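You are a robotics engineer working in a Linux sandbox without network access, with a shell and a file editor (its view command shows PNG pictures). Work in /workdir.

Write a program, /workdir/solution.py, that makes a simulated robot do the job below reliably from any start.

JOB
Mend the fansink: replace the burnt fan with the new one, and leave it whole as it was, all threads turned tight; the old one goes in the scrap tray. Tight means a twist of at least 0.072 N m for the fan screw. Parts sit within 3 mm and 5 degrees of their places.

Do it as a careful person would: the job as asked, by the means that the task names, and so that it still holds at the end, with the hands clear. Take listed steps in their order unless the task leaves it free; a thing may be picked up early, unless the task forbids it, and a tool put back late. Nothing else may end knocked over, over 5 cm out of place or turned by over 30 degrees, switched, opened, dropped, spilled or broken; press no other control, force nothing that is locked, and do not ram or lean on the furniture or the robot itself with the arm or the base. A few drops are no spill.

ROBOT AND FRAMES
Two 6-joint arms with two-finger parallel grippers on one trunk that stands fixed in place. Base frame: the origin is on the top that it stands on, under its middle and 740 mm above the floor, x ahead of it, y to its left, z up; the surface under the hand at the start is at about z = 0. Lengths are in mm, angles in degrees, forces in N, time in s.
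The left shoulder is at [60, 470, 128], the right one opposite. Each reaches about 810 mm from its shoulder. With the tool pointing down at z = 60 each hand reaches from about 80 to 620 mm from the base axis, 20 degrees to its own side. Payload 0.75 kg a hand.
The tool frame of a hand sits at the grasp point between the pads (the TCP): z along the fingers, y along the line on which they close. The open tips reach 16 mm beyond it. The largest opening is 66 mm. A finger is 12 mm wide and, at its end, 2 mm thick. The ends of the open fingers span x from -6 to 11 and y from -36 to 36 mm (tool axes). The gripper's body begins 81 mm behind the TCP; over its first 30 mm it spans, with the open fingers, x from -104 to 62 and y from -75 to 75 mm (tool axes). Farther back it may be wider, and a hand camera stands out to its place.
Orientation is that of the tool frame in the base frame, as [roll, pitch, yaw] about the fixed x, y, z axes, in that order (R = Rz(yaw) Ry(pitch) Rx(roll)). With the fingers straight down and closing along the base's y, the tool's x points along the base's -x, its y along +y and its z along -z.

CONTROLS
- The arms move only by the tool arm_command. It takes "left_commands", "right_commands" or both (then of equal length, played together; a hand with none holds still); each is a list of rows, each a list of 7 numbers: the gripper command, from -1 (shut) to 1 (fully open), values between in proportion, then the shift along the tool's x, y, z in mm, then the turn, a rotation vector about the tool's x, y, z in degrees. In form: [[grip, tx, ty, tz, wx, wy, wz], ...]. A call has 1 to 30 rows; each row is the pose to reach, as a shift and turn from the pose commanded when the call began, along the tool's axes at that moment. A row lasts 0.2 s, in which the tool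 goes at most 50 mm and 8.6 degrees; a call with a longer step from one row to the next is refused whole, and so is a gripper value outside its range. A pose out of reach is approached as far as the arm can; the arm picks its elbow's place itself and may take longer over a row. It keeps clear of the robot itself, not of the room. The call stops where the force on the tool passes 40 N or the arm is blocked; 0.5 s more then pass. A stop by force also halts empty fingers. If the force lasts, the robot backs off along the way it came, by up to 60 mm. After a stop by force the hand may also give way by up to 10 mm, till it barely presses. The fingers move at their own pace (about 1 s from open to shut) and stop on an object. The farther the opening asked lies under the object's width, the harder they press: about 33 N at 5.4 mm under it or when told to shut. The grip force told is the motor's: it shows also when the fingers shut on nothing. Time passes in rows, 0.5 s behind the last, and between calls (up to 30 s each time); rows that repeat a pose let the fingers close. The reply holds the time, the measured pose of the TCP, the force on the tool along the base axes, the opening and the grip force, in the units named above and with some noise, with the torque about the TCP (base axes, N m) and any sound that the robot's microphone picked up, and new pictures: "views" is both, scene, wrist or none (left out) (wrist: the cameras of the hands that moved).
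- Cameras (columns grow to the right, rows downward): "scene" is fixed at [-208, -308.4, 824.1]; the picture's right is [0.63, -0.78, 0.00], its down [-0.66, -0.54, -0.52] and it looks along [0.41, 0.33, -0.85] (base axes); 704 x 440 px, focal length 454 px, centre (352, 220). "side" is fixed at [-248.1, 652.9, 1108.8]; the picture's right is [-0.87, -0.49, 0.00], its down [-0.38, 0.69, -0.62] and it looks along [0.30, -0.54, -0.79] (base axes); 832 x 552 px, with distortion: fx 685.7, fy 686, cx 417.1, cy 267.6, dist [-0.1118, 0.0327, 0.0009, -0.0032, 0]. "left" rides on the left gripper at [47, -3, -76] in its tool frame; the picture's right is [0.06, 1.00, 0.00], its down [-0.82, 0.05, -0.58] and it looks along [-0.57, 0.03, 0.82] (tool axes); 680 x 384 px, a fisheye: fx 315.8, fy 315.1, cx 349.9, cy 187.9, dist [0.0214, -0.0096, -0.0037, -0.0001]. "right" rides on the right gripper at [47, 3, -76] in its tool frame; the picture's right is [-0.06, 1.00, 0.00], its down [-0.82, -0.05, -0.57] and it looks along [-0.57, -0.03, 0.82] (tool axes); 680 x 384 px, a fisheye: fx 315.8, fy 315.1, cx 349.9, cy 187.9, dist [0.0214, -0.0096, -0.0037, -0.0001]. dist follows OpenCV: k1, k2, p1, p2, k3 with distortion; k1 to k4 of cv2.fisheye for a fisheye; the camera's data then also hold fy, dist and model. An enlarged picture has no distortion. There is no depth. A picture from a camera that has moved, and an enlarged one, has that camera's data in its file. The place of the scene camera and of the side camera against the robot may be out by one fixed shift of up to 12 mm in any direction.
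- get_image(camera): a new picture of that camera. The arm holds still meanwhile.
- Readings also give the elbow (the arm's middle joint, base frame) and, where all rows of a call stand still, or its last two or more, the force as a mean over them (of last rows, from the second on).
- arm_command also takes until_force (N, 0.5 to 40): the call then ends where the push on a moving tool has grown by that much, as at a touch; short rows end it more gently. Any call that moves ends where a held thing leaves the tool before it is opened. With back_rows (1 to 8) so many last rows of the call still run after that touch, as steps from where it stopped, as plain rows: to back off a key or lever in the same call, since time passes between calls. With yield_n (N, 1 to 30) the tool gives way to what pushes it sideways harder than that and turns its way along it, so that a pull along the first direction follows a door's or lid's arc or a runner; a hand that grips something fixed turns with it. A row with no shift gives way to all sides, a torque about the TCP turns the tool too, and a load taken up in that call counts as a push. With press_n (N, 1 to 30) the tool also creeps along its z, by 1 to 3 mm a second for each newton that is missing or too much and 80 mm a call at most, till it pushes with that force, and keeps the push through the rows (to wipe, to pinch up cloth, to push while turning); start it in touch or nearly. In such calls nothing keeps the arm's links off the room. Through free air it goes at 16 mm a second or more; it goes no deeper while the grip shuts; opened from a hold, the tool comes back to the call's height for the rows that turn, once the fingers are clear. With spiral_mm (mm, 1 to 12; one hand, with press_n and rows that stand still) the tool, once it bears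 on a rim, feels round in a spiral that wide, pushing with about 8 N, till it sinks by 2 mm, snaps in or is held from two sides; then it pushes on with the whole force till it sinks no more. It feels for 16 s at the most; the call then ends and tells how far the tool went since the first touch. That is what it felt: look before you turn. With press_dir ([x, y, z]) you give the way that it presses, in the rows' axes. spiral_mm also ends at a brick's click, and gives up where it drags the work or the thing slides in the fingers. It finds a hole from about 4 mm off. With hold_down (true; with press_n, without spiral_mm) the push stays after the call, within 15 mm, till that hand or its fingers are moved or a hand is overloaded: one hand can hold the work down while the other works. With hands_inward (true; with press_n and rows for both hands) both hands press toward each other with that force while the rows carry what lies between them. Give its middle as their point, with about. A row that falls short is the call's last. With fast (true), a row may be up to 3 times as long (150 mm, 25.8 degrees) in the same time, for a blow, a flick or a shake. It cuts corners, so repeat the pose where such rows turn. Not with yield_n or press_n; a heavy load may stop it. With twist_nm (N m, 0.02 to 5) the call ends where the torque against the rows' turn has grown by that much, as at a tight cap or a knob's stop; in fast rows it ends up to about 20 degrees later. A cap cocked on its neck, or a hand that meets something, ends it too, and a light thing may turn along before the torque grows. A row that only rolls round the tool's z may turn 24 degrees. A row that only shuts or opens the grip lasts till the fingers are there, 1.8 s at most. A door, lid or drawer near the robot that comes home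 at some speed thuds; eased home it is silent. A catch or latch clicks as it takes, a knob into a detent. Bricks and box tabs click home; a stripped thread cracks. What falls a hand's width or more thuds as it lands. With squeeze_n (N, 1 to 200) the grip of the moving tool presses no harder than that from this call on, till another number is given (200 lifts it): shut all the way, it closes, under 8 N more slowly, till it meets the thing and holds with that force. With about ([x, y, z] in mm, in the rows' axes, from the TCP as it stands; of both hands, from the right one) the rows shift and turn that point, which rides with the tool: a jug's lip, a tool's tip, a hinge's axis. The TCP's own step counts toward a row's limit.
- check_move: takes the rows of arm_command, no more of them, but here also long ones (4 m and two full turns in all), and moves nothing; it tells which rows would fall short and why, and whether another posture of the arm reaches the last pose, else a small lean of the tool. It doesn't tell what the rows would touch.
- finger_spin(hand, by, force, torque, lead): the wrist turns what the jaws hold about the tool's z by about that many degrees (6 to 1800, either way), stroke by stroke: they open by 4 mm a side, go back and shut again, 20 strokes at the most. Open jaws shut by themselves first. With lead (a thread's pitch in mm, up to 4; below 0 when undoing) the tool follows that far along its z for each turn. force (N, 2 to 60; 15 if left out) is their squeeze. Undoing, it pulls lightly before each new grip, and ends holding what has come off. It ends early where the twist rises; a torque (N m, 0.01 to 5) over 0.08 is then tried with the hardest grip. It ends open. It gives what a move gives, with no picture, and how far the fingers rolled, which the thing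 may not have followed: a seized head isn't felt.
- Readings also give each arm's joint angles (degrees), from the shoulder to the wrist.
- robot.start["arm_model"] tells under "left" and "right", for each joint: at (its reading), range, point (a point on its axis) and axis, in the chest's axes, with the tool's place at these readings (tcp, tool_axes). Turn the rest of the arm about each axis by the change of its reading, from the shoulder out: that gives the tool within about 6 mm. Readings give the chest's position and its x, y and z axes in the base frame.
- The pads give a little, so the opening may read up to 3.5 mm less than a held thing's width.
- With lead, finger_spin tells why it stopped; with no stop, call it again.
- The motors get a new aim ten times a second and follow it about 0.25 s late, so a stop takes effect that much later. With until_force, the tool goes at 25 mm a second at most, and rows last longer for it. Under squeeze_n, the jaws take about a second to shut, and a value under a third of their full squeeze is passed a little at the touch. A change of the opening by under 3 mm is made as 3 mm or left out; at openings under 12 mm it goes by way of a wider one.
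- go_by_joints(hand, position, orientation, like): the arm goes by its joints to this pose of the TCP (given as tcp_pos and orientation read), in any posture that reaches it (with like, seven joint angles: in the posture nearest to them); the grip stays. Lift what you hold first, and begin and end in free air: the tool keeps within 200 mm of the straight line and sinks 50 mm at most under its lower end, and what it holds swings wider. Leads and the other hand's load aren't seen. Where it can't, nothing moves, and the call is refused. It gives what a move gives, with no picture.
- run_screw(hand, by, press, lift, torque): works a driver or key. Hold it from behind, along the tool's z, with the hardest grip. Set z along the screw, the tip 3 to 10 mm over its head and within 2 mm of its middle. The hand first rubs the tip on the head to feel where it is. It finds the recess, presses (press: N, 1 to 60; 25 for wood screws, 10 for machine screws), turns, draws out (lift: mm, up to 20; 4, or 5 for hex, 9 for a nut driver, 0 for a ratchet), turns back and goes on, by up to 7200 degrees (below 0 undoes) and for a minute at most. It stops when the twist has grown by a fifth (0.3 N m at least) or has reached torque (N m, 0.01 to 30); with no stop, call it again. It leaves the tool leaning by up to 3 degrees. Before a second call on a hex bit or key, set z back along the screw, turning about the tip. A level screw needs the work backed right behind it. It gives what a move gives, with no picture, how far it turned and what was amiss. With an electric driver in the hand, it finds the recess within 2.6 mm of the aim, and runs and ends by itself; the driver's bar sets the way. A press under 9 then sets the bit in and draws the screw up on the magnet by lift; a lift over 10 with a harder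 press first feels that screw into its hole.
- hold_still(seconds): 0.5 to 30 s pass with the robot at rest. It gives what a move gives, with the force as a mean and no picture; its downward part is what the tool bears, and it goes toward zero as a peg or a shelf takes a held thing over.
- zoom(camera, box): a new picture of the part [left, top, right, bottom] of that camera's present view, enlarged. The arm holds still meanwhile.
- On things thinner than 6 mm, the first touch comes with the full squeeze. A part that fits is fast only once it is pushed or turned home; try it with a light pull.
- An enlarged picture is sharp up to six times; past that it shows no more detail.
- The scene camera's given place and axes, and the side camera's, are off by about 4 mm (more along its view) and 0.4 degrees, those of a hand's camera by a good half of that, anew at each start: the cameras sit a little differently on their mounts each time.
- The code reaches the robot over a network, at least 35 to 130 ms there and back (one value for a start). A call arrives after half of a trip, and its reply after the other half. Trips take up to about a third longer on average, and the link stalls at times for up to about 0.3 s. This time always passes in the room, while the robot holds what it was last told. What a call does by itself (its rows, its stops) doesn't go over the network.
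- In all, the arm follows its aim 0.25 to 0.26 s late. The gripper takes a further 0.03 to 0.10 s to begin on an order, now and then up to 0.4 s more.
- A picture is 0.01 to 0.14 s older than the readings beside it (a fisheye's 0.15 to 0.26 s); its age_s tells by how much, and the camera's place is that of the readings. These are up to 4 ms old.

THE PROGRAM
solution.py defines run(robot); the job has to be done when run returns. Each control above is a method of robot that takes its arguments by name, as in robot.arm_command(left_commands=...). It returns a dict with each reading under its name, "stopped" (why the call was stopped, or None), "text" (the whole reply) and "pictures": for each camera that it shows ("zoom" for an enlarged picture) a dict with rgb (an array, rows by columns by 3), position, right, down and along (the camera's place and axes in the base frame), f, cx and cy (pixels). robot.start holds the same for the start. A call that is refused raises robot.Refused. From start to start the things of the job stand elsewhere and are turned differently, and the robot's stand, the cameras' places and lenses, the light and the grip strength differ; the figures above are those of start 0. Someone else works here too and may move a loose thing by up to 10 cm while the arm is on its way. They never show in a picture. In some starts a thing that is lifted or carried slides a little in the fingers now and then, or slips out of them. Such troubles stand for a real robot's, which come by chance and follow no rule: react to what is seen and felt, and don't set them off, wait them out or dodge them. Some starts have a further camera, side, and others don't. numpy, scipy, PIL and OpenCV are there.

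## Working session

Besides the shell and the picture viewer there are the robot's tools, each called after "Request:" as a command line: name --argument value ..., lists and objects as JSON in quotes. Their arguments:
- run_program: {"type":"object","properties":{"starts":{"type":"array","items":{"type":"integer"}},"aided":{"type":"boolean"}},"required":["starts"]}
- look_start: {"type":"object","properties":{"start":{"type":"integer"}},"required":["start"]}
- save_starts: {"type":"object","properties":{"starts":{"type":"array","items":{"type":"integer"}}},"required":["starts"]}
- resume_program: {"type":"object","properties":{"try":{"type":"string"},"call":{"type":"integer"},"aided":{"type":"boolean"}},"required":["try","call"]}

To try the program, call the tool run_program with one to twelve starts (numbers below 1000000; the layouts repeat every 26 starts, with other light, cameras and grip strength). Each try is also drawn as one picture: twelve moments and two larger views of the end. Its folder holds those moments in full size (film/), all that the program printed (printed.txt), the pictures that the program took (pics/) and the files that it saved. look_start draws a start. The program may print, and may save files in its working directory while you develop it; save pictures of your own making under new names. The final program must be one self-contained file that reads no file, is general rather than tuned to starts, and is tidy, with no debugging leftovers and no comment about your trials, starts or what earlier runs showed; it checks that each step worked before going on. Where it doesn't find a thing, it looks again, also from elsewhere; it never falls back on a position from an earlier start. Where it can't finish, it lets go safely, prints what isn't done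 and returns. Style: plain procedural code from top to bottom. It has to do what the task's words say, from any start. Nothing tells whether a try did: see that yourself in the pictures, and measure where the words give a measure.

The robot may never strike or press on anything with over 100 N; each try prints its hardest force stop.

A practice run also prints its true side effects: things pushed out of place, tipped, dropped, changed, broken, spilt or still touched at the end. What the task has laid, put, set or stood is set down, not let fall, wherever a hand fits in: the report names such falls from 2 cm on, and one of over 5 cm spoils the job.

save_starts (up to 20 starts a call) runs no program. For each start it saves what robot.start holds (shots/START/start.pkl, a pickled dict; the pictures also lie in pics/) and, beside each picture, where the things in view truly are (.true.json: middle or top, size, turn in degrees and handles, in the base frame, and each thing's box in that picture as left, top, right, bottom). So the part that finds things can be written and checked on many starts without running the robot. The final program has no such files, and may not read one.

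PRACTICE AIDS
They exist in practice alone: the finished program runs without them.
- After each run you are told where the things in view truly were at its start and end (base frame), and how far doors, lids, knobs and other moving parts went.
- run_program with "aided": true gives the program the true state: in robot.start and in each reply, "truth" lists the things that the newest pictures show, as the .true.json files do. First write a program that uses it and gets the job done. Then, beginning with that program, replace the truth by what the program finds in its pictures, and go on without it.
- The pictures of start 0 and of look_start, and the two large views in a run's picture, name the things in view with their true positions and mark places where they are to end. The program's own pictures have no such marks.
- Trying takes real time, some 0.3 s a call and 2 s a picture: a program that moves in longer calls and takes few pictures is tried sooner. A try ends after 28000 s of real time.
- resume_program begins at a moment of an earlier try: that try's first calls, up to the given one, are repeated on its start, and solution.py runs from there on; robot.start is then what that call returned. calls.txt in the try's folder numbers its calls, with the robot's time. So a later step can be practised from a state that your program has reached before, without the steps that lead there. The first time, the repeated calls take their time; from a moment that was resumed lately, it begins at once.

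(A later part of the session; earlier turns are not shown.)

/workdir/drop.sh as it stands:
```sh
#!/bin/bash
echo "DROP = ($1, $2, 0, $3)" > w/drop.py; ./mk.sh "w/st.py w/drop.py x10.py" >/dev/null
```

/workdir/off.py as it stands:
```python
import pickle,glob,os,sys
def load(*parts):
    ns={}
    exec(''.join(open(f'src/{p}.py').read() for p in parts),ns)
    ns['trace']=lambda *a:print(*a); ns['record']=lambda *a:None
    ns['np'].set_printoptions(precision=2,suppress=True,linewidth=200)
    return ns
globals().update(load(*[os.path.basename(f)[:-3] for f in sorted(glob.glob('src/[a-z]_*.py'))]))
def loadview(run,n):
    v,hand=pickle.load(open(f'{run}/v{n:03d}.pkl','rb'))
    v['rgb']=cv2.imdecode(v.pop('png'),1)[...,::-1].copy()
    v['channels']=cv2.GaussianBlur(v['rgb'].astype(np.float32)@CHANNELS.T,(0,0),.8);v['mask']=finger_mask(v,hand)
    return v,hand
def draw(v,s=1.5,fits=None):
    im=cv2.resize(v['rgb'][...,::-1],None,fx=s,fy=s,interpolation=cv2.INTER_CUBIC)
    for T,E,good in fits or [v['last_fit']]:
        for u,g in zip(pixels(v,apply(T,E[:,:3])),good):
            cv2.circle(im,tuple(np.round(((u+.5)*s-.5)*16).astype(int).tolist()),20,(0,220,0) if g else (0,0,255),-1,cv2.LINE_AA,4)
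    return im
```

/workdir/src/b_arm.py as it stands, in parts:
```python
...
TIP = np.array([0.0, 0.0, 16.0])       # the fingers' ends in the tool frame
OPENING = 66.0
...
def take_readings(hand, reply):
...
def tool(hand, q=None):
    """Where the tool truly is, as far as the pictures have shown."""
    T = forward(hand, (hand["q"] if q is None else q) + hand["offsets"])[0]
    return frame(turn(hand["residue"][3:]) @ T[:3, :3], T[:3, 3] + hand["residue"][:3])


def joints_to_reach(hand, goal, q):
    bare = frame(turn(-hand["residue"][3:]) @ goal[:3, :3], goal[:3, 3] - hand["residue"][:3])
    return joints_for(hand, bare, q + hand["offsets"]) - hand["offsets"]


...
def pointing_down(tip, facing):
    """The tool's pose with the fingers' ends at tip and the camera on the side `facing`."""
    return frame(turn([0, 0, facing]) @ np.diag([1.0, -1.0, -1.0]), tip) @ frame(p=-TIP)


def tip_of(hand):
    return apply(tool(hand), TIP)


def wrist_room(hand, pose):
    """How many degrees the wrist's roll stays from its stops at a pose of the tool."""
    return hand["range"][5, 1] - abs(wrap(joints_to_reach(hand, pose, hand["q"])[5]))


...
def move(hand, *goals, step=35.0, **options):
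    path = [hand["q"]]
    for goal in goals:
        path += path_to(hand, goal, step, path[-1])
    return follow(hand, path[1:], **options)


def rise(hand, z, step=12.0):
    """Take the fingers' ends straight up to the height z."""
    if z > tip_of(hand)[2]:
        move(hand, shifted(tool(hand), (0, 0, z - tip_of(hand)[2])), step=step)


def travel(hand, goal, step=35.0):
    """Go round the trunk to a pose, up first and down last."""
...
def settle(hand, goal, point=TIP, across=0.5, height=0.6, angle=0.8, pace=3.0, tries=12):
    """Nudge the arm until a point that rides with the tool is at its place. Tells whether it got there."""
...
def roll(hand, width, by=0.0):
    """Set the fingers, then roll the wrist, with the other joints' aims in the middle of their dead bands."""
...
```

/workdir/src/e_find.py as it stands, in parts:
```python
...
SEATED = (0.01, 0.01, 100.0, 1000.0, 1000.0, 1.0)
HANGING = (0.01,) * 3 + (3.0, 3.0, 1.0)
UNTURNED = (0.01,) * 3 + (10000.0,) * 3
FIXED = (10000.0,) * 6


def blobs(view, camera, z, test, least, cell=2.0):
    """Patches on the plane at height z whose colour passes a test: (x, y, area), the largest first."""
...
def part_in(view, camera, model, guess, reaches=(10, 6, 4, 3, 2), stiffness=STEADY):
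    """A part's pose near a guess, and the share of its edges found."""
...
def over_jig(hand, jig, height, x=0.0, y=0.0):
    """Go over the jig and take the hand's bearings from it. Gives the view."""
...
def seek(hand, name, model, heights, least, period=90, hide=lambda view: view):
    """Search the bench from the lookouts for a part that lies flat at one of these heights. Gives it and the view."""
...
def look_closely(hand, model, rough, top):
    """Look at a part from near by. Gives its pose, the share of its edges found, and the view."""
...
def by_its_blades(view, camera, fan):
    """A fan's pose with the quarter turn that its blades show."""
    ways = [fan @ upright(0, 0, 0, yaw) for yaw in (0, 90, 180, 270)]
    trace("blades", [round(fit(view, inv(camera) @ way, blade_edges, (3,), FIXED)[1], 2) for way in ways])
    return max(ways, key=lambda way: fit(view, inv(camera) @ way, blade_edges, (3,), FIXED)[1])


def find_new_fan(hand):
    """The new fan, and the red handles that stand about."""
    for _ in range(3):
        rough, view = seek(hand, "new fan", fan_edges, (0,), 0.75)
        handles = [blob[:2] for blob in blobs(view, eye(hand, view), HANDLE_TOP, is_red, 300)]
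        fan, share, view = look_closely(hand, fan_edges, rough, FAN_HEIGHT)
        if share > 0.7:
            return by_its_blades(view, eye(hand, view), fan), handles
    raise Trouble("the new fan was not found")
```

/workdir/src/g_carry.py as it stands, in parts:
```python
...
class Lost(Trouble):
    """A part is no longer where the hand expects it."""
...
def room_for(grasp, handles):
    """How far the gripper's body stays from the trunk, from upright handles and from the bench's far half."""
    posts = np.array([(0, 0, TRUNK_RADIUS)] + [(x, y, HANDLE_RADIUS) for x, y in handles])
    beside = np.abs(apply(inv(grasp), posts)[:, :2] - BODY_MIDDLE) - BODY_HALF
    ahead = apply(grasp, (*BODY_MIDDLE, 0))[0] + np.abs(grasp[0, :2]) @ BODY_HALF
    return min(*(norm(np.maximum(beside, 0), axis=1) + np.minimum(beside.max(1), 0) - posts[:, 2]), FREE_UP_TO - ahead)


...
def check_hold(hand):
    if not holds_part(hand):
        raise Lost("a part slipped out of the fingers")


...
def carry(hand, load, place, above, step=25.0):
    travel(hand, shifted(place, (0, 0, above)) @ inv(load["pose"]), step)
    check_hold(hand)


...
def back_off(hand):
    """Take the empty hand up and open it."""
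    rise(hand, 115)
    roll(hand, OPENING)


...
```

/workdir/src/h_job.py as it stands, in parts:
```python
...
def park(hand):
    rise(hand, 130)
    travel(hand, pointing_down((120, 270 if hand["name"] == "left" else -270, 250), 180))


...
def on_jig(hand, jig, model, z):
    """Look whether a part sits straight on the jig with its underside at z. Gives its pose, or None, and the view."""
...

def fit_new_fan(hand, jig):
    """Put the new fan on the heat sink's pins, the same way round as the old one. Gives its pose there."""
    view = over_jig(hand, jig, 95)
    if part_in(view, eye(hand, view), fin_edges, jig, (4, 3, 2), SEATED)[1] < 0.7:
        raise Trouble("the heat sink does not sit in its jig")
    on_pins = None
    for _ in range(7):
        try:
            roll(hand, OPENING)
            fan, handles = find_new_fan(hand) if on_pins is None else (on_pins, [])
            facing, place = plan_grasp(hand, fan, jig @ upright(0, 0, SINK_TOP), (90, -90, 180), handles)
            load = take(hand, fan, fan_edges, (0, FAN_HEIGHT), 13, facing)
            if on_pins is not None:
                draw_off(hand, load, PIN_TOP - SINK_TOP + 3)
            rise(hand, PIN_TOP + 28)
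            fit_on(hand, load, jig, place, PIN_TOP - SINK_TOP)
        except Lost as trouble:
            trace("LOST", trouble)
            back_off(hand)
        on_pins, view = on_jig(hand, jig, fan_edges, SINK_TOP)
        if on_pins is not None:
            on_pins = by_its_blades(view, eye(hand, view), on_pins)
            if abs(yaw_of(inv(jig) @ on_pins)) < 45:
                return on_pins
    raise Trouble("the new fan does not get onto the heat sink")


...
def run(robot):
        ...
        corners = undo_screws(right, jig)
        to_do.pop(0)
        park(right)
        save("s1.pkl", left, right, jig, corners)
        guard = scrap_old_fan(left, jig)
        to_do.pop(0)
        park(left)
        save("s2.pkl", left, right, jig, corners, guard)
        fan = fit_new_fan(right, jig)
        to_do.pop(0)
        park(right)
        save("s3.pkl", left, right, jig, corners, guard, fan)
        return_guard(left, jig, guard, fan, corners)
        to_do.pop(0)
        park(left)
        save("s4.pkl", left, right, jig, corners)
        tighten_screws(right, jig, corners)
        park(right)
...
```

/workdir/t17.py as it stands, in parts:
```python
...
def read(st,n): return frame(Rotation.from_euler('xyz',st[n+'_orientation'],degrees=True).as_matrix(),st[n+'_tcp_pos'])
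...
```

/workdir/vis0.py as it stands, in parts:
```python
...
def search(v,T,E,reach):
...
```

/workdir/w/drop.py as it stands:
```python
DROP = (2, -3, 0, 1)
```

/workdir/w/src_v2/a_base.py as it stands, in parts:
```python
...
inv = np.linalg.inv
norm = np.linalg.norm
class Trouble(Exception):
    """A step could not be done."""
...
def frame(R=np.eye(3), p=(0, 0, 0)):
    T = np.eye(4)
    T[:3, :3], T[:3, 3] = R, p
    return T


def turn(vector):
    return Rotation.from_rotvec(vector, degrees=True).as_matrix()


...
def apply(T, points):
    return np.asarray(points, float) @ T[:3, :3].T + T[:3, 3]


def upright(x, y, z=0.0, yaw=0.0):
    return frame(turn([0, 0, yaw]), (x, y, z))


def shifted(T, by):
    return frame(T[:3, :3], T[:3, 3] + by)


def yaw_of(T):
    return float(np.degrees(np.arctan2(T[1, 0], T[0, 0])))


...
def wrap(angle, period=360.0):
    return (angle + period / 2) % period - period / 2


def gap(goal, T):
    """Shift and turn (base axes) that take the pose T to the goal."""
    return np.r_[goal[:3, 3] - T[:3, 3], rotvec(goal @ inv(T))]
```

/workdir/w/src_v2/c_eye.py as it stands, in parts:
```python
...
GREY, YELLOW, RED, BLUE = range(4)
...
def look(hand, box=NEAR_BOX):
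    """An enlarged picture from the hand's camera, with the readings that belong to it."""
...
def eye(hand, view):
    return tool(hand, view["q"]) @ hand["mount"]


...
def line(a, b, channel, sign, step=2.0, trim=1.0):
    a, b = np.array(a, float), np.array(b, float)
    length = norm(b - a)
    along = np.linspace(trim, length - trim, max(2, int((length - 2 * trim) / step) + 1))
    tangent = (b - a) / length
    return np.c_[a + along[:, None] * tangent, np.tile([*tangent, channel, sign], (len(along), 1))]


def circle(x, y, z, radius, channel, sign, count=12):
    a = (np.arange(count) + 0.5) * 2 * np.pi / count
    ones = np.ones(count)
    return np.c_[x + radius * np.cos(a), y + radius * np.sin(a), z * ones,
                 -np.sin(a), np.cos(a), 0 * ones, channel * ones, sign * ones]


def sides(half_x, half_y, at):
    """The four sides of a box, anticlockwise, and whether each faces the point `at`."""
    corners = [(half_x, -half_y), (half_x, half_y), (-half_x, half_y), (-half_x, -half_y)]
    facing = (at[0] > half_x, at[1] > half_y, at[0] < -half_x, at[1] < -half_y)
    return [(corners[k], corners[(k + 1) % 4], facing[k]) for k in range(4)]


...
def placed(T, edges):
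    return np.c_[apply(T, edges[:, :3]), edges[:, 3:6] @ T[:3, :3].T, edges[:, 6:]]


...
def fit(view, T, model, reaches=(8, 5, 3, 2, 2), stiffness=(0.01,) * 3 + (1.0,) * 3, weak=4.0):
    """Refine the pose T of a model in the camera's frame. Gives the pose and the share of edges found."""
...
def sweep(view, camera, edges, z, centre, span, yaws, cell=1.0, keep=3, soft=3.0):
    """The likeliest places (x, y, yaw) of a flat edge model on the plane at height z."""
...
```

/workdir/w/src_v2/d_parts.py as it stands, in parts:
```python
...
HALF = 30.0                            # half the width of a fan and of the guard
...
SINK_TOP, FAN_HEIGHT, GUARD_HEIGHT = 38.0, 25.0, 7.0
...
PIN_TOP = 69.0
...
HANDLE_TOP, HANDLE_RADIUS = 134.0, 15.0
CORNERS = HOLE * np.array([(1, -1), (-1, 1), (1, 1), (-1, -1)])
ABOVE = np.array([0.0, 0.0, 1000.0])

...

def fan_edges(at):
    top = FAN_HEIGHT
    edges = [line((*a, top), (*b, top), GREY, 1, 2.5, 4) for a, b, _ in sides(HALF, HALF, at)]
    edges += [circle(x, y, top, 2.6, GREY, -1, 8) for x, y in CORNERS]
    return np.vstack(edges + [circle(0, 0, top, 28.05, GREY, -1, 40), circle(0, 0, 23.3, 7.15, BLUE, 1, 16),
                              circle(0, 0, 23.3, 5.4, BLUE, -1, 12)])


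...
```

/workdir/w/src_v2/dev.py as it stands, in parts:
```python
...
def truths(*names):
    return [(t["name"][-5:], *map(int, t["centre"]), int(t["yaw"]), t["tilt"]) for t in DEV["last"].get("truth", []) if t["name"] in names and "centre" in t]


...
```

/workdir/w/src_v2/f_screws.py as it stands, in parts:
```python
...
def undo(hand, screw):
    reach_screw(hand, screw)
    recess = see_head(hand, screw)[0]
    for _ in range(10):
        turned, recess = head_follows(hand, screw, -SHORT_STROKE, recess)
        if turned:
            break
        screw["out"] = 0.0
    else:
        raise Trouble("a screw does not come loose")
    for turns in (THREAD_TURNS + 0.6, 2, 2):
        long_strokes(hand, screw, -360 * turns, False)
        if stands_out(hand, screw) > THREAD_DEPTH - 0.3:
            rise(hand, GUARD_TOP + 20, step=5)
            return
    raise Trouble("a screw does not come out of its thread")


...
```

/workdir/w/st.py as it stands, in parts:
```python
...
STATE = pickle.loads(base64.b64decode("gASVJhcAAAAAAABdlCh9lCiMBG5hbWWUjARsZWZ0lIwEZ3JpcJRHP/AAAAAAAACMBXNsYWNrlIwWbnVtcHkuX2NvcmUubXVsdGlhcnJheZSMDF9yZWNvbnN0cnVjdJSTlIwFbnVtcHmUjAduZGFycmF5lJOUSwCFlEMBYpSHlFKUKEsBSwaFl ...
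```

View /workdir/w/a.png

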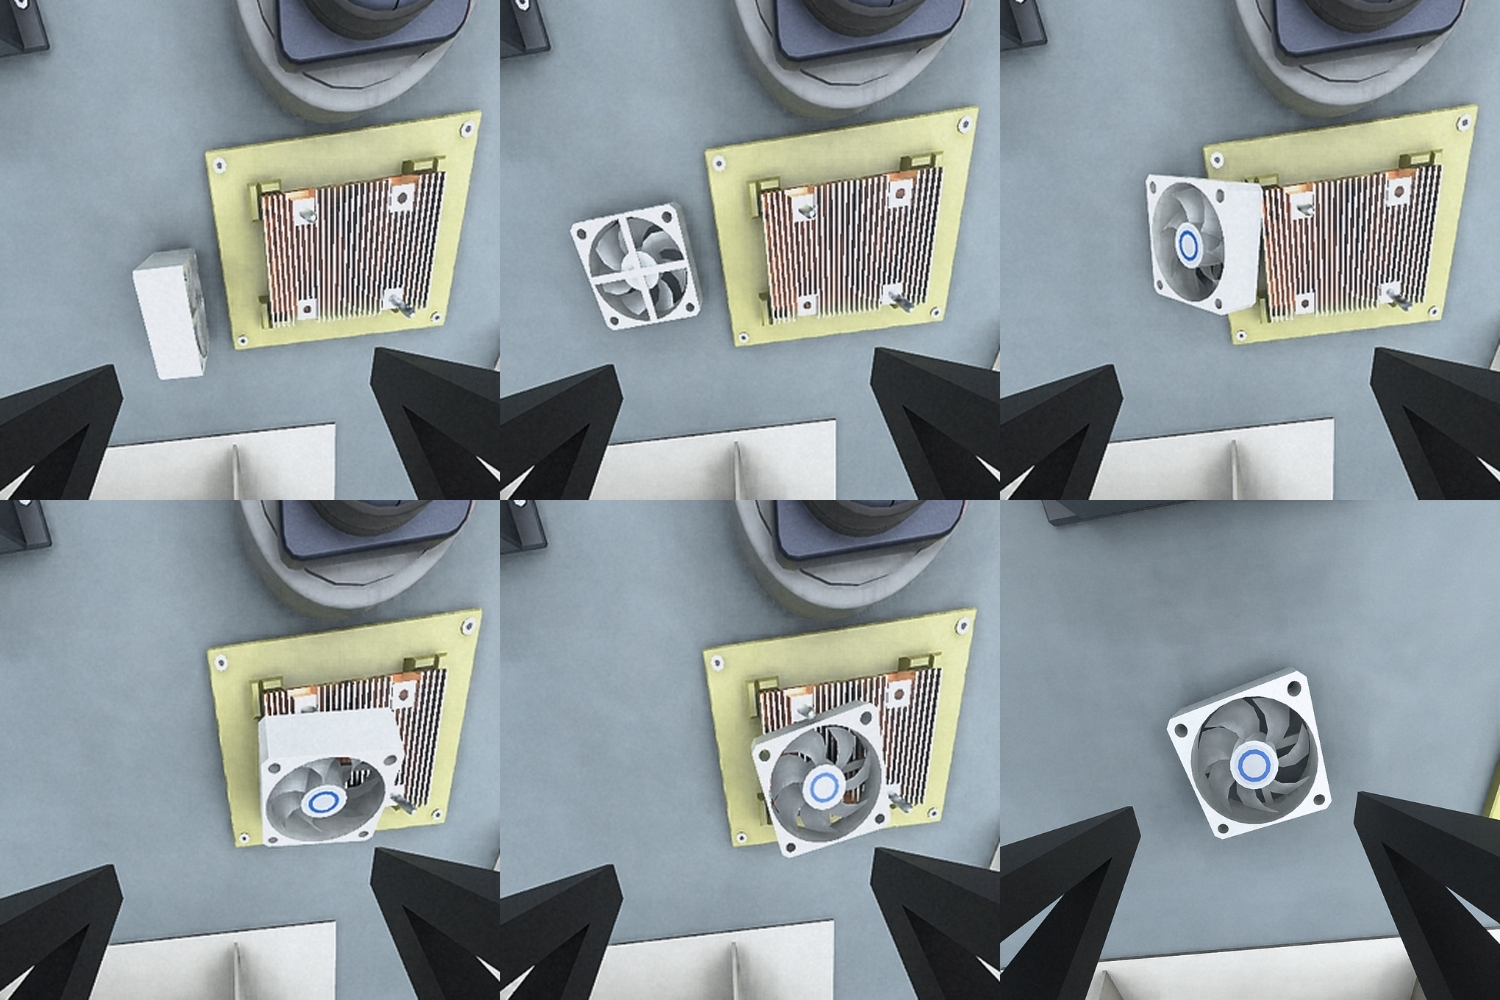

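```bash
cd /workdir && cat > t67.py <<'E'
import glob,re,sys,numpy as np
for f in sorted(glob.glob(sys.argv[1]+'/log.txt')):
    ph=0; out=[]; first=True
    for l in open(f):
        if l.startswith('SAVE'): ph+=1
        if l.startswith('take'): first=True
        if l.startswith('load'):
            sh=float(l.split()[1]); g=np.array(re.search(r'\[(.*?)\]',l).group(1).split(),float)
            if (not first and (np.linalg.norm(g[:3])>1.0 or np.linalg.norm(g[3:])>1.5)) or sh<0.45: out.append((['','stack','fan','guard',''][ph],sh,g.round(1).tolist()))
            first=False
    if out: print(f[5:-8],out)
E
python3 t67.py "runs/02[023]_start*" | cut -c1-260
```

```text
023_start41 [('fan', 0.71, [0.7, 0.1, -0.8, -0.0, 1.0, -0.0])]
```

```bash
cd /workdir && cat > t68.py <<'E'
from off import *
left,right,jig,corners=pickle.load(open(f'runs/022_start10/s1.pkl','rb'))
right['offsets']*=0; right['residue']*=0
print(right['range'].T); print(right['points']); print(right['axes']); print(right['at'],right['home'][:3,3])
for y in (-130,-180,-205,-255):
  for f in (270,):
    for t in (-45,-35,0,35,45):
        q=joints_to_reach(right,pointing_down((140,y,32),f),right['q'])
        G=pointing_down((140,y,32),f)@frame(p=TIP)@frame(turn([0,t,0]))@frame(p=-TIP)
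        q=joints_to_reach(right,G,q)
        print(y,f,t,'body',apply(G,(0,0,-81)).round(),q.round(),((q<right['range'][:,0]+3)|(q>right['range'][:,1]-3)).any())
E
python3 t68.py
```

```text
[[-175. -104.    2. -175. -105. -175.]
 [ 175.   70.  178.  175.  126.  175.]]
[[  60.  -470.    79.9]
 [  60.  -470.   127.9]
 [  51.8 -479.5  433.5]
 [ 182.6 -328.3  440.1]
 [ 248.  -252.8  443.4]
 [ 247.  -253.6  338.7]]
[[ 0.    0.    1.  ]
 [-0.76  0.65  0.  ]
 [-0.76  0.65  0.  ]
 [ 0.65  0.76  0.03]
 [-0.76  0.65  0.  ]
 [-0.01 -0.01 -1.  ]]
[ 49.13 -13.58 101.69   0.07  92.59  48.93] [ 246.3 -254.5  243.7]
-130 270 -45 body [ 140. -199.  101.] [  67.   -5.  150.  116.   18. -134.] False
-130 270 -35 body [ 140. -186.  111.] [ 70.  -6. 144.  54.  14. -70.] False
-130 270 0 body [ 140. -130.  129.] [ 77.   8. 116.  -0.  56. -13.] False
-130 270 35 body [140. -74. 111.] [80. 31. 87. -6. 96. -9.] False
-130 270 45 body [140. -61. 101.] [ 81.  39.  79.  -7. 107.  -9.] False
-180 270 -45 body [ 140. -249.  101.] [  60.  -13.  159.  108.   22. -131.] False
-180 270 -35 body [ 140. -236.  111.] [ 64. -14. 152.  58.  17. -78.] False
-180 270 0 body [ 140. -180.  129.] [ 75.   0. 127.  -0.  53. -15.] False
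-180 270 35 body [ 140. -124.  111.] [ 79.  24. 101.  -6.  90.  -9.] False
-180 270 45 body [ 140. -111.  101.] [ 80.  31.  94.  -7. 100.  -9.] False
-205 270 -45 body [ 140. -274.  101.] [  55.  -17.  163.  101.   25. -128.] False
-205 270 -35 body [ 140. -261.  111.] [ 60. -19. 156.  58.  20. -81.] False
-205 270 0 body [ 140. -205.  129.] [ 73.  -4. 132.  -0.  52. -17.] False
-205 270 35 body [ 140. -149.  111.] [ 78.  20. 107.  -7.  87.  -9.] False
-205 270 45 body [ 140. -136.  101.] [ 79.  27. 101.  -8.  97.  -9.] False
-255 270 -45 body [ 140. -324.  101.] [  38.  -27.  169.   81.   34. -122.] False
-255 270 -35 body [ 140. -311.  111.] [ 49. -29. 163.  53.  28. -86.] False
-255 270 0 body [ 140. -255.  129.] [ 70. -12. 141.  -0.  52. -20.] False
-255 270 35 body [ 140. -199.  111.] [ 77.  13. 119.  -8.  83. -10.] False
-255 270 45 body [ 140. -186.  101.] [ 78.  20. 113.  -9.  91.  -9.] False
```

```bash
cd /workdir && cat > t69.py <<'E'
from off import *
import time
trace=lambda *a:None
def loose_fan_edges(at):
    """A fan however it lies: those of its faces that look toward the point `at`."""
    edges = [fan_edges(at)] if at[2] > FAN_HEIGHT + 25 else []
    if at[2] < -25:
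        edges += [line((*b, 0), (*a, 0), GREY, 1, 2.5, 4) for a, b, _ in sides(HALF, HALF, at)]
        edges += [circle(x, y, 0, 2.6, GREY, 1, 8) for x, y in CORNERS] + [circle(0, 0, 0, 28.05, GREY, 1, 32)]
        strut = np.vstack([line((13, 2, 0), (27, 2, 0), GREY, 1, 2.5), line((27, -2, 0), (13, -2, 0), GREY, 1, 2.5)])
        edges += [placed(upright(0, 0, 0, yaw), strut) for yaw in (0, 90, 180, 270)]
    for a, b, facing in sides(HALF + 25, HALF + 25, at):
        if facing:
            a, b = np.array([a, b]) * HALF / (HALF + 25)
            inset = 0.04 * (b - a)
            face = [(*(a + inset), 0), (*(b - inset), 0), (*(b - inset), FAN_HEIGHT), (*(a + inset), FAN_HEIGHT)]
            edges += [line(face[k - 1], face[k], GREY, 0, 2.5, 2) for k in range(4)]
    return np.vstack(edges)

def lie(tilt, z):
    return frame(turn([tilt, 0, 0]), (0, 0, z)) @ frame(p=(0, 0, -FAN_HEIGHT / 2))

LIES = ((0, 12.5), (0, 50.5), (20, 22), (20, 60), (40, 29), (40, 67), (90, 30), (180, 12.5))

def fan_anyhow(view, camera, centre, span):
    fits = []
    for tilt, z in LIES:
        L = lie(tilt, z)
        edges = placed(L, loose_fan_edges(apply(inv(L), ABOVE)))
        for x, y, yaw in sweep(view, camera, edges, edges[:, 2].mean(), centre, span, np.arange(0, 360 if tilt % 180 else 90, 6.0), 1.5, 2):
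            fits.append((*part_in(view, camera, loose_fan_edges, upright(x, y, 0, yaw) @ L, (8, 6, 4, 3, 2, 2), (0.01,)*3+(0.1,)*3),tilt,z))
    return sorted(fits, key=lambda f: -f[1])
if __name__=='__main__':
  ims=[]
  for r in (27,28,29,30,31):
    v,h=loadview(f'runs/0{r}_start41',1); cam=eye(h,v); t=time.time()
    F=fan_anyhow(v,cam,(115,-70),110)
    print(r,round(time.time()-t,1),[(round(s,2),apply(T,(0,0,12.5)).round().tolist(),round(np.degrees(np.arccos(T[2,2]))),a,b) for T,s,a,b in F[:4]])
    fit(v,inv(cam)@F[0][0],loose_fan_edges,(2,))
    ims.append(draw(v,2)[400:900,340:840])
  cv2.imwrite('w/a.png',np.vstack([np.hstack(ims[:3]),np.hstack(ims[3:]+ims[:1])]))
E
python3 t69.py
```

```text
27 5.1 [(0.6, [140.0, -110.0, 32.0], 89, 90, 30), (0.58, [140.0, -110.0, 33.0], 91, 90, 30), (0.52, [119.0, 5.0, 49.0], 3, 0, 50.5), (0.51, [113.0, -59.0, 57.0], 34, 40, 67)]
28 4.1 [(0.96, [119.0, -131.0, 14.0], 179, 180, 12.5), (0.84, [119.0, -131.0, 14.0], 1, 0, 12.5), (0.84, [119.0, -131.0, 14.0], 2, 20, 22), (0.81, [118.0, -130.0, 16.0], 5, 20, 22)]
29 3.9 [(0.77, [107.0, -90.0, 31.0], 41, 40, 29), (0.72, [107.0, -73.0, 43.0], 90, 90, 30), (0.7, [107.0, -73.0, 43.0], 90, 90, 30), (0.55, [108.0, -86.0, 29.0], 13, 20, 22)]
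30 4.2 [(0.57, [117.0, -32.0, 71.0], 11, 20, 60), (0.49, [119.0, -32.0, 65.0], 6, 0, 50.5), (0.47, [119.0, -32.0, 64.0], 6, 0, 50.5), (0.44, [125.0, -31.0, 55.0], 21, 20, 60)]
31 4.2 [(0.92, [126.0, -28.0, 52.0], 0, 0, 50.5), (0.86, [125.0, -26.0, 51.0], 9, 20, 60), (0.84, [126.0, -29.0, 53.0], 6, 20, 60), (0.58, [125.0, -28.0, 52.0], 1, 0, 50.5)]
```

View /workdir/w/a.png

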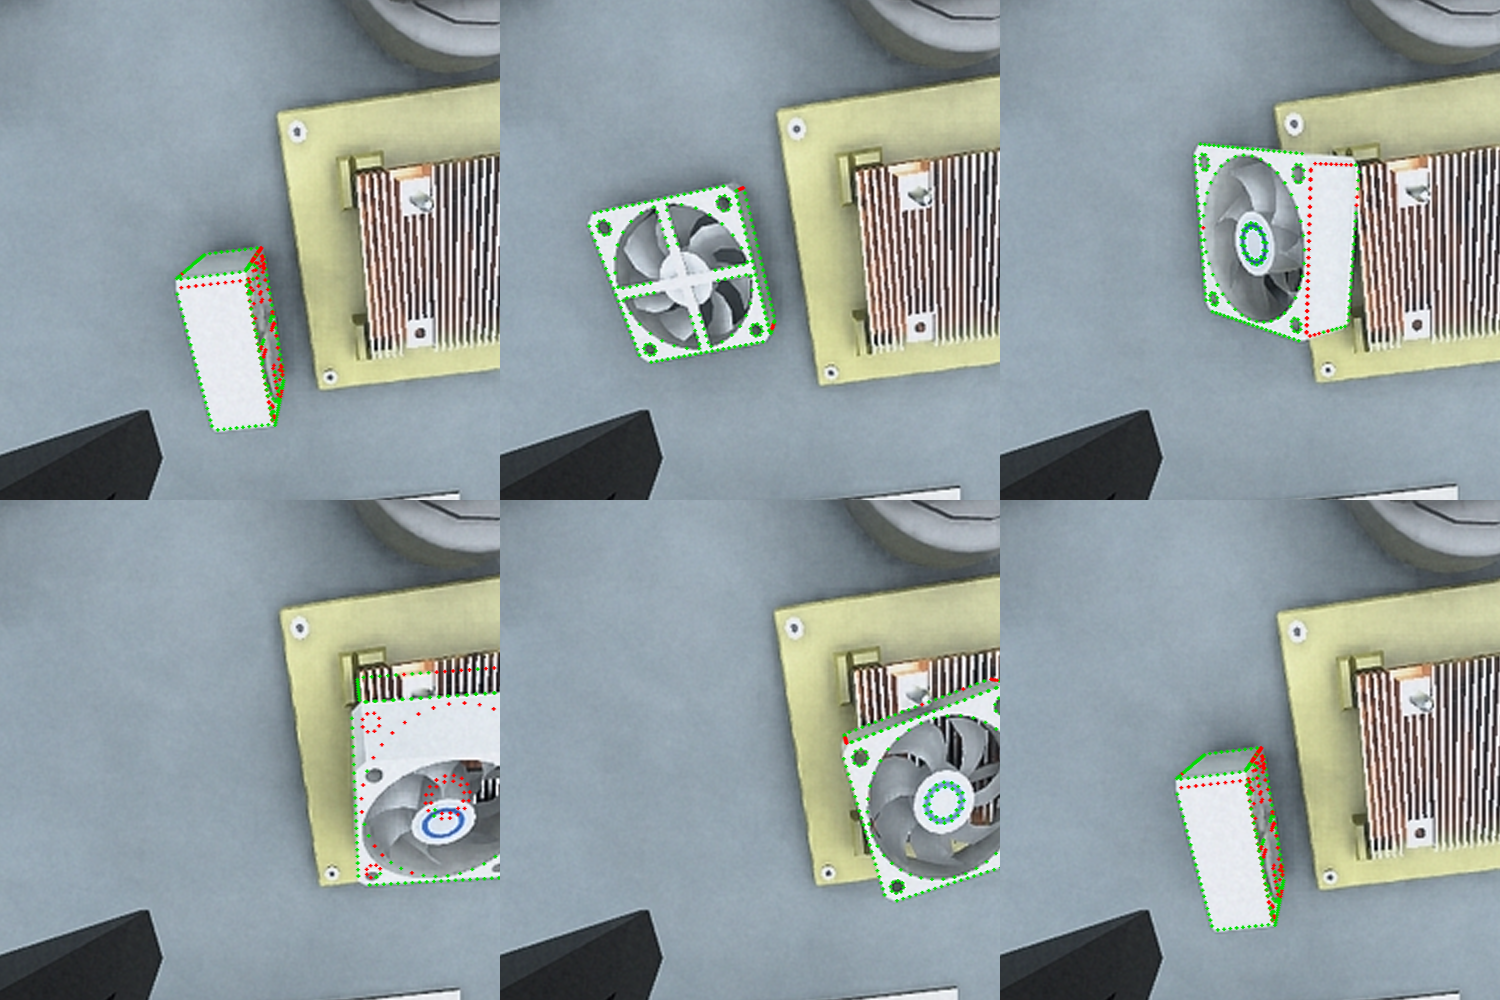

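```bash
cd /workdir && rm -rf w/src_v3 && cp -r src w/src_v3 && python3 - <<'E'
def sub(f,a,b):
    s=open('src/'+f).read(); assert s.count(a)==1,(f,a,s.count(a)); open('src/'+f,'w').write(s.replace(a,b))
sub('d_parts.py','''def fan_edges(at):
    top = FAN_HEIGHT
    edges = [line((*a, top), (*b, top), GREY, 1, 2.5, 4) for a, b, _ in sides(HALF, HALF, at)]
    edges += [circle(x, y, top, 2.6, GREY, -1, 8) for x, y in CORNERS]
    return np.vstack(edges + [circle(0, 0, top, 28.05, GREY, -1, 40), circle(0, 0, 23.3, 7.15, BLUE, 1, 16),
                              circle(0, 0, 23.3, 5.4, BLUE, -1, 12)])
''','''def fan_face(z, sign):
    edges = [line((*a, z), (*b, z), GREY, sign, 2.5, 4) for a, b, _ in sides(HALF, HALF, ABOVE)]
    edges += [circle(x, y, z, 2.6, GREY, -sign, 8) for x, y in CORNERS]
    return np.vstack(edges + [circle(0, 0, z, 28.05, GREY, -sign, 40)])


def ring_edges(at):
    """The blue ring on the new fan's hub, which only its top has."""
    return np.vstack([circle(0, 0, 23.3, 7.15, BLUE, 1, 16), circle(0, 0, 23.3, 5.4, BLUE, -1, 12)])


def fan_edges(at):
    return np.vstack([fan_face(FAN_HEIGHT, 1), ring_edges(at)])


def tumbled_fan_edges(at):
    """The new fan from any side: its outline, and its top or its struts where these are turned toward `at`."""
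    edges, walls = [], sides(HALF, HALF, at)
    for k, (a, b, facing) in enumerate(walls):
        edges += [line((*a, z), (*b, z), GREY, 0, 2.0, 4)
                  for z, seen in ((FAN_HEIGHT, at[2] > FAN_HEIGHT), (0, at[2] < 0)) if seen != facing]
        if facing != walls[k - 1][2]:
            corner = np.array(a) * (1 - 1 / HALF)
            edges.append(line((*corner, 0), (*corner, FAN_HEIGHT), GREY, 0))
    slope = (at - FAN_MIDDLE)[2] / norm(at - FAN_MIDDLE)
    if slope > 0.3:
        edges.append(fan_edges(at))
    if slope < -0.3:
        strut = np.vstack([line((13, 2, 0), (27, 2, 0), GREY, 1, 2.5), line((27, -2, 0), (13, -2, 0), GREY, 1, 2.5)])
        edges += [fan_face(0, -1)] + [placed(upright(0, 0, 0, yaw), strut) for yaw in (0, 90, 180, 270)]
    return np.vstack(edges)
''')
sub('d_parts.py','''ABOVE = np.array''','''FAN_MIDDLE = np.array([0.0, 0.0, FAN_HEIGHT / 2])
ABOVE = np.array''')
s=open('src/e_find.py').read()
a=s.index('def find_new_fan(hand):')
s=s[:a]+'''def find_new_fan(hand):
    """The new fan if it lies face up on the bench, else None, and the red handles that stand about."""
    try:
        rough, view = seek(hand, "new fan", fan_edges, (0,), 0.75)
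    except Trouble:
        return None, []
    handles = [blob[:2] for blob in blobs(view, eye(hand, view), HANDLE_TOP, is_red, 300)]
    fan, share, view = look_closely(hand, fan_edges, rough, FAN_HEIGHT)
    camera = eye(hand, view)
    trace("ring", fit(view, inv(camera) @ fan, ring_edges, (3,), FIXED)[1])
    if share > 0.7 and fan[2, 3] < 10 and fit(view, inv(camera) @ fan, ring_edges, (3,), FIXED)[1] > 0.4:
        return by_its_blades(view, camera, fan), handles
    return None, handles


def fan_anyhow(view, camera, centre, span):
    """The new fan near a place, however it lies, and the share of its edges found."""
    fits = []
    for tilt, z in TUMBLES:
        lie = frame(turn([tilt, 0, 0]), (0, 0, z)) @ frame(p=-FAN_MIDDLE)
        edges = placed(lie, tumbled_fan_edges(apply(inv(lie), (0, 0, camera[2, 3]))))
        yaws = np.arange(0, 360 if tilt % 180 else 90, 6.0)
        fits += [part_in(view, camera, tumbled_fan_edges, upright(x, y, 0, yaw) @ lie, (9, 6, 4, 3, 2, 2), TUMBLING)
                 for x, y, yaw in sweep(view, camera, edges, edges[:, 2].mean(), centre, span, yaws, 1.5, 2)]
    return max(fits, key=lambda f: f[1])


def find_tumbled_fan(hand, jig):
    """The new fan where a fall or a turn has left it: on the jig or on the right hand's side of it."""
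    for y in (-100, -20, -190, 60):
        travel(hand, pointing_down(apply(jig, (30, y, 230)), 180))
        view = look(hand)
        rough, share = fan_anyhow(view, eye(hand, view), apply(jig, (0, y, 0)), 140)
        middle = apply(rough, FAN_MIDDLE)
        trace("tumbled?", share, middle, float(np.degrees(np.arccos(rough[2, 2]))), truths("new fan"))
        if share > 0.5:
            travel(hand, pointing_down(middle + [30, 0, 100], 180))
            view = look(hand)
            fan, share = fan_anyhow(view, eye(hand, view), middle, 30)
            trace("tumbled", share, apply(fan, FAN_MIDDLE), float(np.degrees(np.arccos(fan[2, 2]))))
            if share > 0.65:
                return fan
    raise Trouble("the new fan was not found")
'''
s=s.replace('''UNTURNED =''','''TUMBLING = (0.01,) * 3 + (0.1,) * 3
UNTURNED =''').replace('''FIXED = (10000.0,) * 6
''','''FIXED = (10000.0,) * 6
TUMBLES = ((0, 12.5), (0, 50.5), (20, 22), (20, 60), (40, 29), (40, 67), (60, 38), (90, 30), (180, 12.5))   # tilt, height
''')
open('src/e_find.py','w').write(s)
open('src/g_carry.py','a').write('''

# ---------------------------------------------------------------- setting a fallen fan right

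LEAN = 40                              # as far as the hand leans without nearing the bench


def leaned(pose, by):
    """The tool tipped about its fingers' ends, with its body away from the right shoulder."""
    return pose @ frame(turn([0, -by * np.sign(pose[1, 0]), 0]), TIP) @ frame(p=-TIP)


def grasp_across(hand, jig, fan):
    """The best pose with the fingers' ends either side of a tumbled fan's middle."""
    pins, plans = apply(jig, np.c_[CORNERS, np.full(4, PIN_TOP)])[:, :2], []
    for y in (*fan[:3, :2].T, *-fan[:3, :2].T):
        x = np.cross(y, (0, 0, -1)) / max(norm(y[:2]), 1e-6)
        grasp = frame(np.c_[x, y, np.cross(x, y)], apply(fan, FAN_MIDDLE)) @ frame(p=-TIP)
        if abs(y[2]) < 0.72 and wrist_room(hand, grasp) > 8:
            ends = apply(grasp, [TIP + [0, side * OPENING / 2, 0] for side in (-1, 1)])[:, None, :2]
            room = min(room_for(grasp, []), norm(ends - pins, axis=2).min() - 9, 10)
            plans.append((room - 100 * abs(y[2]) - x[0], grasp))
    return max(plans, key=lambda plan: plan[0])[1]


def take_tumbled(hand, fan, grasp):
    """Take a tumbled fan. Gives its pose in the tool frame."""
    pose, model = inv(grasp) @ fan, tumbled_fan_edges
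    travel(hand, grasp @ frame(p=(0, 0, -55)), step=20)
    view = look(hand)
    fan, share = part_in(view, eye(hand, view), model, fan, (20, 14, 9, 6, 4, 3, 2), HANGING)
    trace("take tumbled", share, gap(fan @ inv(pose), grasp))
    for back in (40, 20, 0):
        if share < 0.5 or not settle(hand, fan @ inv(pose) @ frame(p=(0, 0, -back)), across=1.0, height=1.5, angle=1.5):
            raise Lost("the fingers do not get round the fan")
    roll(hand, 0)
    check_hold(hand)
    view = look(hand)
    other_side_up = frame(turn([0, 180, 0]), TIP) @ frame(p=-TIP) @ pose
    trace("sides", [part_in(view, hand["mount"], model, guess, stiffness=HANGING)[1] for guess in (pose, other_side_up)], truths("new fan"))
    return max((part_in(view, hand["mount"], model, guess, stiffness=HANGING) for guess in (pose, other_side_up)),
               key=lambda f: f[1])[0]


def set_right(hand, jig, fan):
    """Set a tumbled fan down on the free bench, turned toward face up as far as the hand can lean."""
    spot, middle = apply(jig, (30, -210, 0)), apply(fan, FAN_MIDDLE)
    if fan[2, 2] < -0.9 and norm((middle - spot)[:2]) < 25:
        grasp = leaned(pointing_down(middle, 100 + wrap(yaw_of(fan) - 100, 90)), LEAN)
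    else:
        grasp = grasp_across(hand, jig, fan)
    pose = take_tumbled(hand, fan, grasp)
    rise(hand, 120)
    ways = [(facing, lean) for facing in (100, 280) for lean in range(0, LEAN + 1, 5)]
    facing, lean = max(ways, key=lambda way: (leaned(pointing_down(spot, way[0]), way[1]) @ pose)[2, 2])
    goal = leaned(pointing_down(spot, facing), lean)
    if (goal @ pose)[2, 2] < -0.5:
        goal = pointing_down(spot, facing)
    lowest = apply(goal @ pose, FAN_MIDDLE)[2] - np.abs((goal @ pose)[2, :3]) @ [HALF, HALF, FAN_HEIGHT / 2]
    trace("set right", facing, lean, float(np.degrees(np.arccos((goal @ pose)[2, 2]))), float(lowest))
    travel(hand, pointing_down(spot + [0, 0, 120], facing), step=25)
    move(hand, shifted(goal, (0, 0, 90)), shifted(goal, (0, 0, 12 - lowest)), step=15)
    check_hold(hand)
    move(hand, shifted(goal, (0, 0, -10 - lowest)), step=2, until_force=10)
    trace("down", float(tip_of(hand)[2] + lowest), hand["force"])
    roll(hand, OPENING)
    move(hand, tool(hand) @ frame(p=(0, 0, -55)), step=8)
    rise(hand, 120)
''')
sub('h_job.py','''    for _ in range(7):
        try:
            roll(hand, OPENING)
            fan, handles = find_new_fan(hand) if on_pins is None else (on_pins, [])
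''','''    for _ in range(10):
        try:
            roll(hand, OPENING)
            fan, handles = find_new_fan(hand) if on_pins is None else (on_pins, [])
            if fan is None:
                set_right(hand, jig, find_tumbled_fan(hand, jig))
                continue
''')
E
cat > x11.py <<'E'

def run(robot):
    left, right, jig, corners, guard, place, pose = STATE
    hand = right
    hand["robot"] = robot
    take_readings(hand, robot.start)
    load = {"model": fan_edges, "top": FAN_HEIGHT, "bottom": 0, "pose": pose}
    carry(hand, load, place @ upright(*DROP), 42)
    roll(hand, OPENING)
    robot.hold_still(seconds=1.5)
    back_off(hand)
    try:
        on_jig(hand, jig, fan_edges, SINK_TOP)
        print(truths("new fan"))
        fit_new_fan(hand, jig, False)
        park(hand)
        print("fitted")
    except Trouble as trouble:
        trace("TROUBLE", trouble)
        print(trouble)
E
python3 - <<'E'
s=open('/workdir/src/h_job.py').read()
s=s.replace('''def fit_new_fan(hand, jig):
    """Put the new fan on the heat sink's pins, the same way round as the old one. Gives its pose there."""
    view = over_jig(hand, jig, 95)
    if part_in(view, eye(hand, view), fin_edges, jig, (4, 3, 2), SEATED)[1] < 0.7:
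        raise Trouble("the heat sink does not sit in its jig")
''','''def check_sink(hand, jig):
    view = over_jig(hand, jig, 95)
    if part_in(view, eye(hand, view), fin_edges, jig, (4, 3, 2), SEATED)[1] < 0.7:
        raise Trouble("the heat sink does not sit in its jig")


def fit_new_fan(hand, jig):
    """Put the new fan on the heat sink's pins, the same way round as the old one. Gives its pose there."""
''').replace('''        fan = fit_new_fan(right, jig)
''','''        check_sink(right, jig)
        fan = fit_new_fan(right, jig)
''')
open('/workdir/src/h_job.py','w').write(s)
E
sed -i 's/fit_new_fan(hand, jig, False)/fit_new_fan(hand, jig)/' x11.py; sed -i 's/x10.py/x11.py/; s/ >\/dev\/null//' drop.sh; ./drop.sh -5 -50 -5
cat > t70.py <<'E'
from off import *
trace=lambda *a:None
for r in (27,28,29,30,31):
    v,h=loadview(f'runs/0{r}_start41',1); cam=eye(h,v)
    T,s=fan_anyhow(v,cam,(115,-70),140)
    print(r,round(s,2),apply(T,FAN_MIDDLE).round(),round(np.degrees(np.arccos(T[2,2]))))
E
python3 t70.py
```

```text
undefined {'base64'} unused ['run', 'run']
27 0.98 [ 140. -110.   31.] 90
28 0.96 [ 119. -131.   14.] 179
29 0.89 [108. -90.  30.] 41
30 0.92 [123. -32.  66.] 32
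31 0.94 [126. -28.  51.] 0
```

Request:
resume_program --try "026_start41" --call 275 --aided true

```text
start 41: the program ran to its end; ended at 624 s after 216 calls; force stops 0; side effects: none; picture: runs/032_start41/film.png
truly, at the start (base frame, mm): server heat sink middle [110.0, 0.0, 39.0], turned -90.0 degrees; new fan middle [95.0, -197.0, 13.0], turned -79.0 degrees; finger guard middle [110.0, 0.0, 66.0], turned -90.0 degrees; fan screw middle [134.0, -25.0, 54.0], turned -90.0 degrees; burnt fan middle [110.0, 0.0, 51.0], turned -90.0 degrees; scrap tray top [7.0, 257.0, 4.0], turned -106.0 degrees; cold plate leaflet middle [336.0, -210.0, 133.0], turned 90.0 degrees; fansink leaflet middle [284.0, 320.0, 133.0], turned -97.0 degrees; copper base plate middle [580.0, -160.0, 9.0], turned 90.0 degrees; hex driver middle [602.0, 340.0, 69.0], turned 90.0 degrees; manifold block middle [580.0, -305.0, 8.0], turned 90.0 degrees; scrap tray middle [7.0, 257.0, 18.0], turned -106.0 degrees; short cross screwdriver middle [-10.0, -233.0, 69.0], turned -90.0 degrees; hose fitting middle [615.0, 176.0, 23.0], turned 90.0 degrees; hose fitting middle [615.0, 224.0, 23.0], turned 90.0 degrees; fibre gasket middle [685.0, -160.0, 18.0], turned 90.0 degrees
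truly, at the end (base frame, mm): server heat sink middle [110.0, 0.0, 39.0], turned -90.0 degrees; new fan middle [110.0, 0.0, 51.0], turned -90.0 degrees; finger guard middle [9.0, 255.0, 33.0], turned -90.0 degrees; fan screw middle [-15.0, 280.0, 24.0], turned 132.0 degrees; fan screw middle [34.0, 232.0, 24.0], turned 153.0 degrees; burnt fan middle [9.0, 255.0, 17.0], turned -90.0 degrees; scrap tray top [7.0, 257.0, 4.0], turned -106.0 degrees; short cross screwdriver middle [-10.0, -233.0, 69.0], turned -90.0 degrees; fansink leaflet middle [284.0, 320.0, 133.0], turned -97.0 degrees; scrap tray middle [7.0, 257.0, 18.0], turned -106.0 degrees; cold plate leaflet middle [337.0, -210.0, 133.0], turned 90.0 degrees
[('w fan', 108, -120, 13, 96, 180)]
fitted
```

```bash
cd /workdir && cat > lf.sh <<'E'
#!/bin/bash
# compact log of the newest run (or the given one)
r=${1:-$(ls runs | tail -1)}
grep -v "^NOTE.* None \[\"[a-z]* joints allow[^\"]*\"\(, 'stops so far[^']*'\)\?\]$" runs/$r/log.txt > /tmp/l.txt; mkdir -p runs/../w/tmp; python3 - "$2" "$3" <<'P'
import re,sys
n=0; on=not sys.argv[1]
for l in open('/tmp/l.txt'):
    l=l.rstrip()
    if sys.argv[1] and sys.argv[1] in l: on=True
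    if not on: continue
    if l.startswith('  settle'): n+=1; last=re.search(r'\[.*?\]',l).group(0); continue
    if l.startswith(('mount','locate')): continue
    l=re.sub(r"\(.(guard|screw|t fan).[^)]*\),? ?",'',l)
    l=re.sub(r' +',' ',l).replace('[ ','[').replace(' ]',']').replace("'",'')
    if l.startswith('look'): l='#'+l.split()[1]
    print((f'<{n} {re.sub(" +"," ",last)}> ' if n else '')+l[:170],end=' ' if l.startswith('#') else '\n'); n=0
    if sys.argv[2] and sys.argv[2] in l: break
P
E
chmod +x lf.sh; ./lf.sh
```

```text
#1 on jig fan_edges 0.3 [-2.82 -0.96 0.05 0. -0. 0.17]
#2 on jig fan_edges 0.46 [-2.1 -0.58 -3.26 0. -0.01 0.18]
#3 seek new fan 0.85 [116.85 -130.92 4.55] 8.94
#4 closely fan_edges 0.83 [120.92 -129.85 0.86] 8.75
ring 0.0
#5 tumbled? 1.0 [119.79 -130.33 14.19] 179.79 [(w fan, 108, -120, 13, 96, 180)]
#6 tumbled 0.98 [120.51 -130.21 13.82] 179.88
#7 take tumbled 0.93 [0.45 0.24 -0.46 0.04 -0.1 -0.09]
<24 [-0.11 -0.67 -0.46]> #8 sides [0.8070175438596491, 0.7591240875912408] [(w fan, 108, -119, 13, 95, 180)]
set right 100 40 178.77 -13.98
NOTE t 416.2 right tip [158.94 -216.56 15.8] w 59.0 stopped in row 9 (right hand): the force on the tool changed by as much as was asked; the commanded pose now lies on t
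down 1.82 [0.2 0.6 1.8]
#9 seek new fan 0.85 [155.11 -217.92 3.96] 9.62
#10 closely fan_edges 0.83 [158.09 -218.28 1.73] 9.64
ring 0.0
#11 tumbled? 0.95 [157.89 -218.04 13.4] 179.63 [(w fan, 141, -210, 13, 6, 180)]
#12 tumbled 0.98 [158.17 -218.42 14.48] 179.66
#13 take tumbled 0.86 [-0.61 -0.28 -2.22 -0.28 0.89 -0.4]
<23 [0.17 1.15 0.51]> #14 sides [0.8745098039215686, 0.8353909465020576] [(w fan, 140, -210, 13, 6, 180)]
set right 280 40 98.83 -30.67
NOTE t 485.5 right tip [158.68 -217.57 30.54] w 59.0 stopped in row 9 (right hand): the force on the tool changed by as much as was asked; the commanded pose now lies on 
down -0.14 [0.8 3.7 -0.8]
#15 seek new fan 0.41 [89.18 -59.12 -0.05] 3.6
#16 seek new fan 0.26 [-38.58 -396.17 1.44] 3.65
#17 seek new fan 0.43 [87.2 22.34 1.87] 3.93
#18 seek new fan 0.3 [288.78 -383.93 -3.1] 3.61
#19 tumbled? 0.76 [157.47 -212.58 31.55] 89.85 [(w fan, 141, -204, 30, -173, 90)]
#20 tumbled 0.91 [157.71 -211.16 34.24] 87.15
#21 take tumbled 0.7 [0.44 -0.82 -2.55 -3.16 2.42 -0.49]
<24 [-0.27 -0.31 -0.43]> #22 sides [0.6900826446280992, 0.7204724409448819] [(w fan, 141, -205, 30, -173, 90)]
set right 100 40 53.2 -32.28
NOTE t 557.8 right tip [158.6 -219.33 32.55] w 59.0 stopped in row 9 (right hand): the force on the tool changed by as much as was asked; the commanded pose now lies on t
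down 0.27 [0.8 -2.3 -0.2]
#23 seek new fan 1.0 [151.95 -197.93 4.1] 11.05
#24 closely fan_edges 0.98 [155.33 -198.07 1.52] 10.37
ring 1.0
blades [0.0, 0.03, 0.08, 0.92]
plan 190.37 0 -79.63
#25 take 0.88 [0.67 -0.12 -0.25 0. -0.01 -0.1]
<9 [-0.37 0.49 -0.35]> #26 load 0.84 [-0.18 -0.85 0.14 -0.04 -0.11 0.16] [(w fan, 140, -190, 13, -173, 0),]
#27 load 0.84 [0.49 -0.13 6.53 0.38 1.51 -0.3] [(w fan, 112, -6, 81, -91, 3),]
<6 [-0.19 -0.37 0.69]> #28 load 0.85 [0.14 -0.05 -0.01 0.18 0.31 0.06] [(w fan, 110, 1, 83, -90, 1),]
<6 [ 0.52 0.48 -0.32]> entered True [0.52 0.48 -26.82 0.32 -0.16 0.09] [0.3 3.3 2.3]
<12 [ 0.05 0.48 -0.67]> #29 load 0.73 [-0.01 0.01 0.01 -0.01 -0.02 -0.03] [(w fan, 110, 0, 51, -90, 1),]
home [0.06 0.46 -0.56 0.31 -0.17 0.3] [0.27 2.26 5.91]
<3 [0.09 0.6 2.35]> #30 on jig fan_edges 0.83 [-0.43 0.27 0.32 0. 0. -0.34]
blades [0.76, 0.0, 0.08, 0.13]
```

```bash
cd /workdir && cat > t71.py <<'E'
from off import *
ims=[]
for n in map(int,sys.argv[2:]):
    v,h=loadview('runs/'+sys.argv[1],n)
    ims.append(cv2.resize(v['rgb'][...,::-1],(450,450),interpolation=cv2.INTER_AREA))
while len(ims)%3: ims.append(ims[0]*0)
cv2.imwrite('w/a.png',np.vstack([np.hstack(ims[k:k+3]) for k in range(0,len(ims),3)]))
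E
python3 t71.py 032_start41 13 14 20 21 22 27
```

```text
(no output)
```

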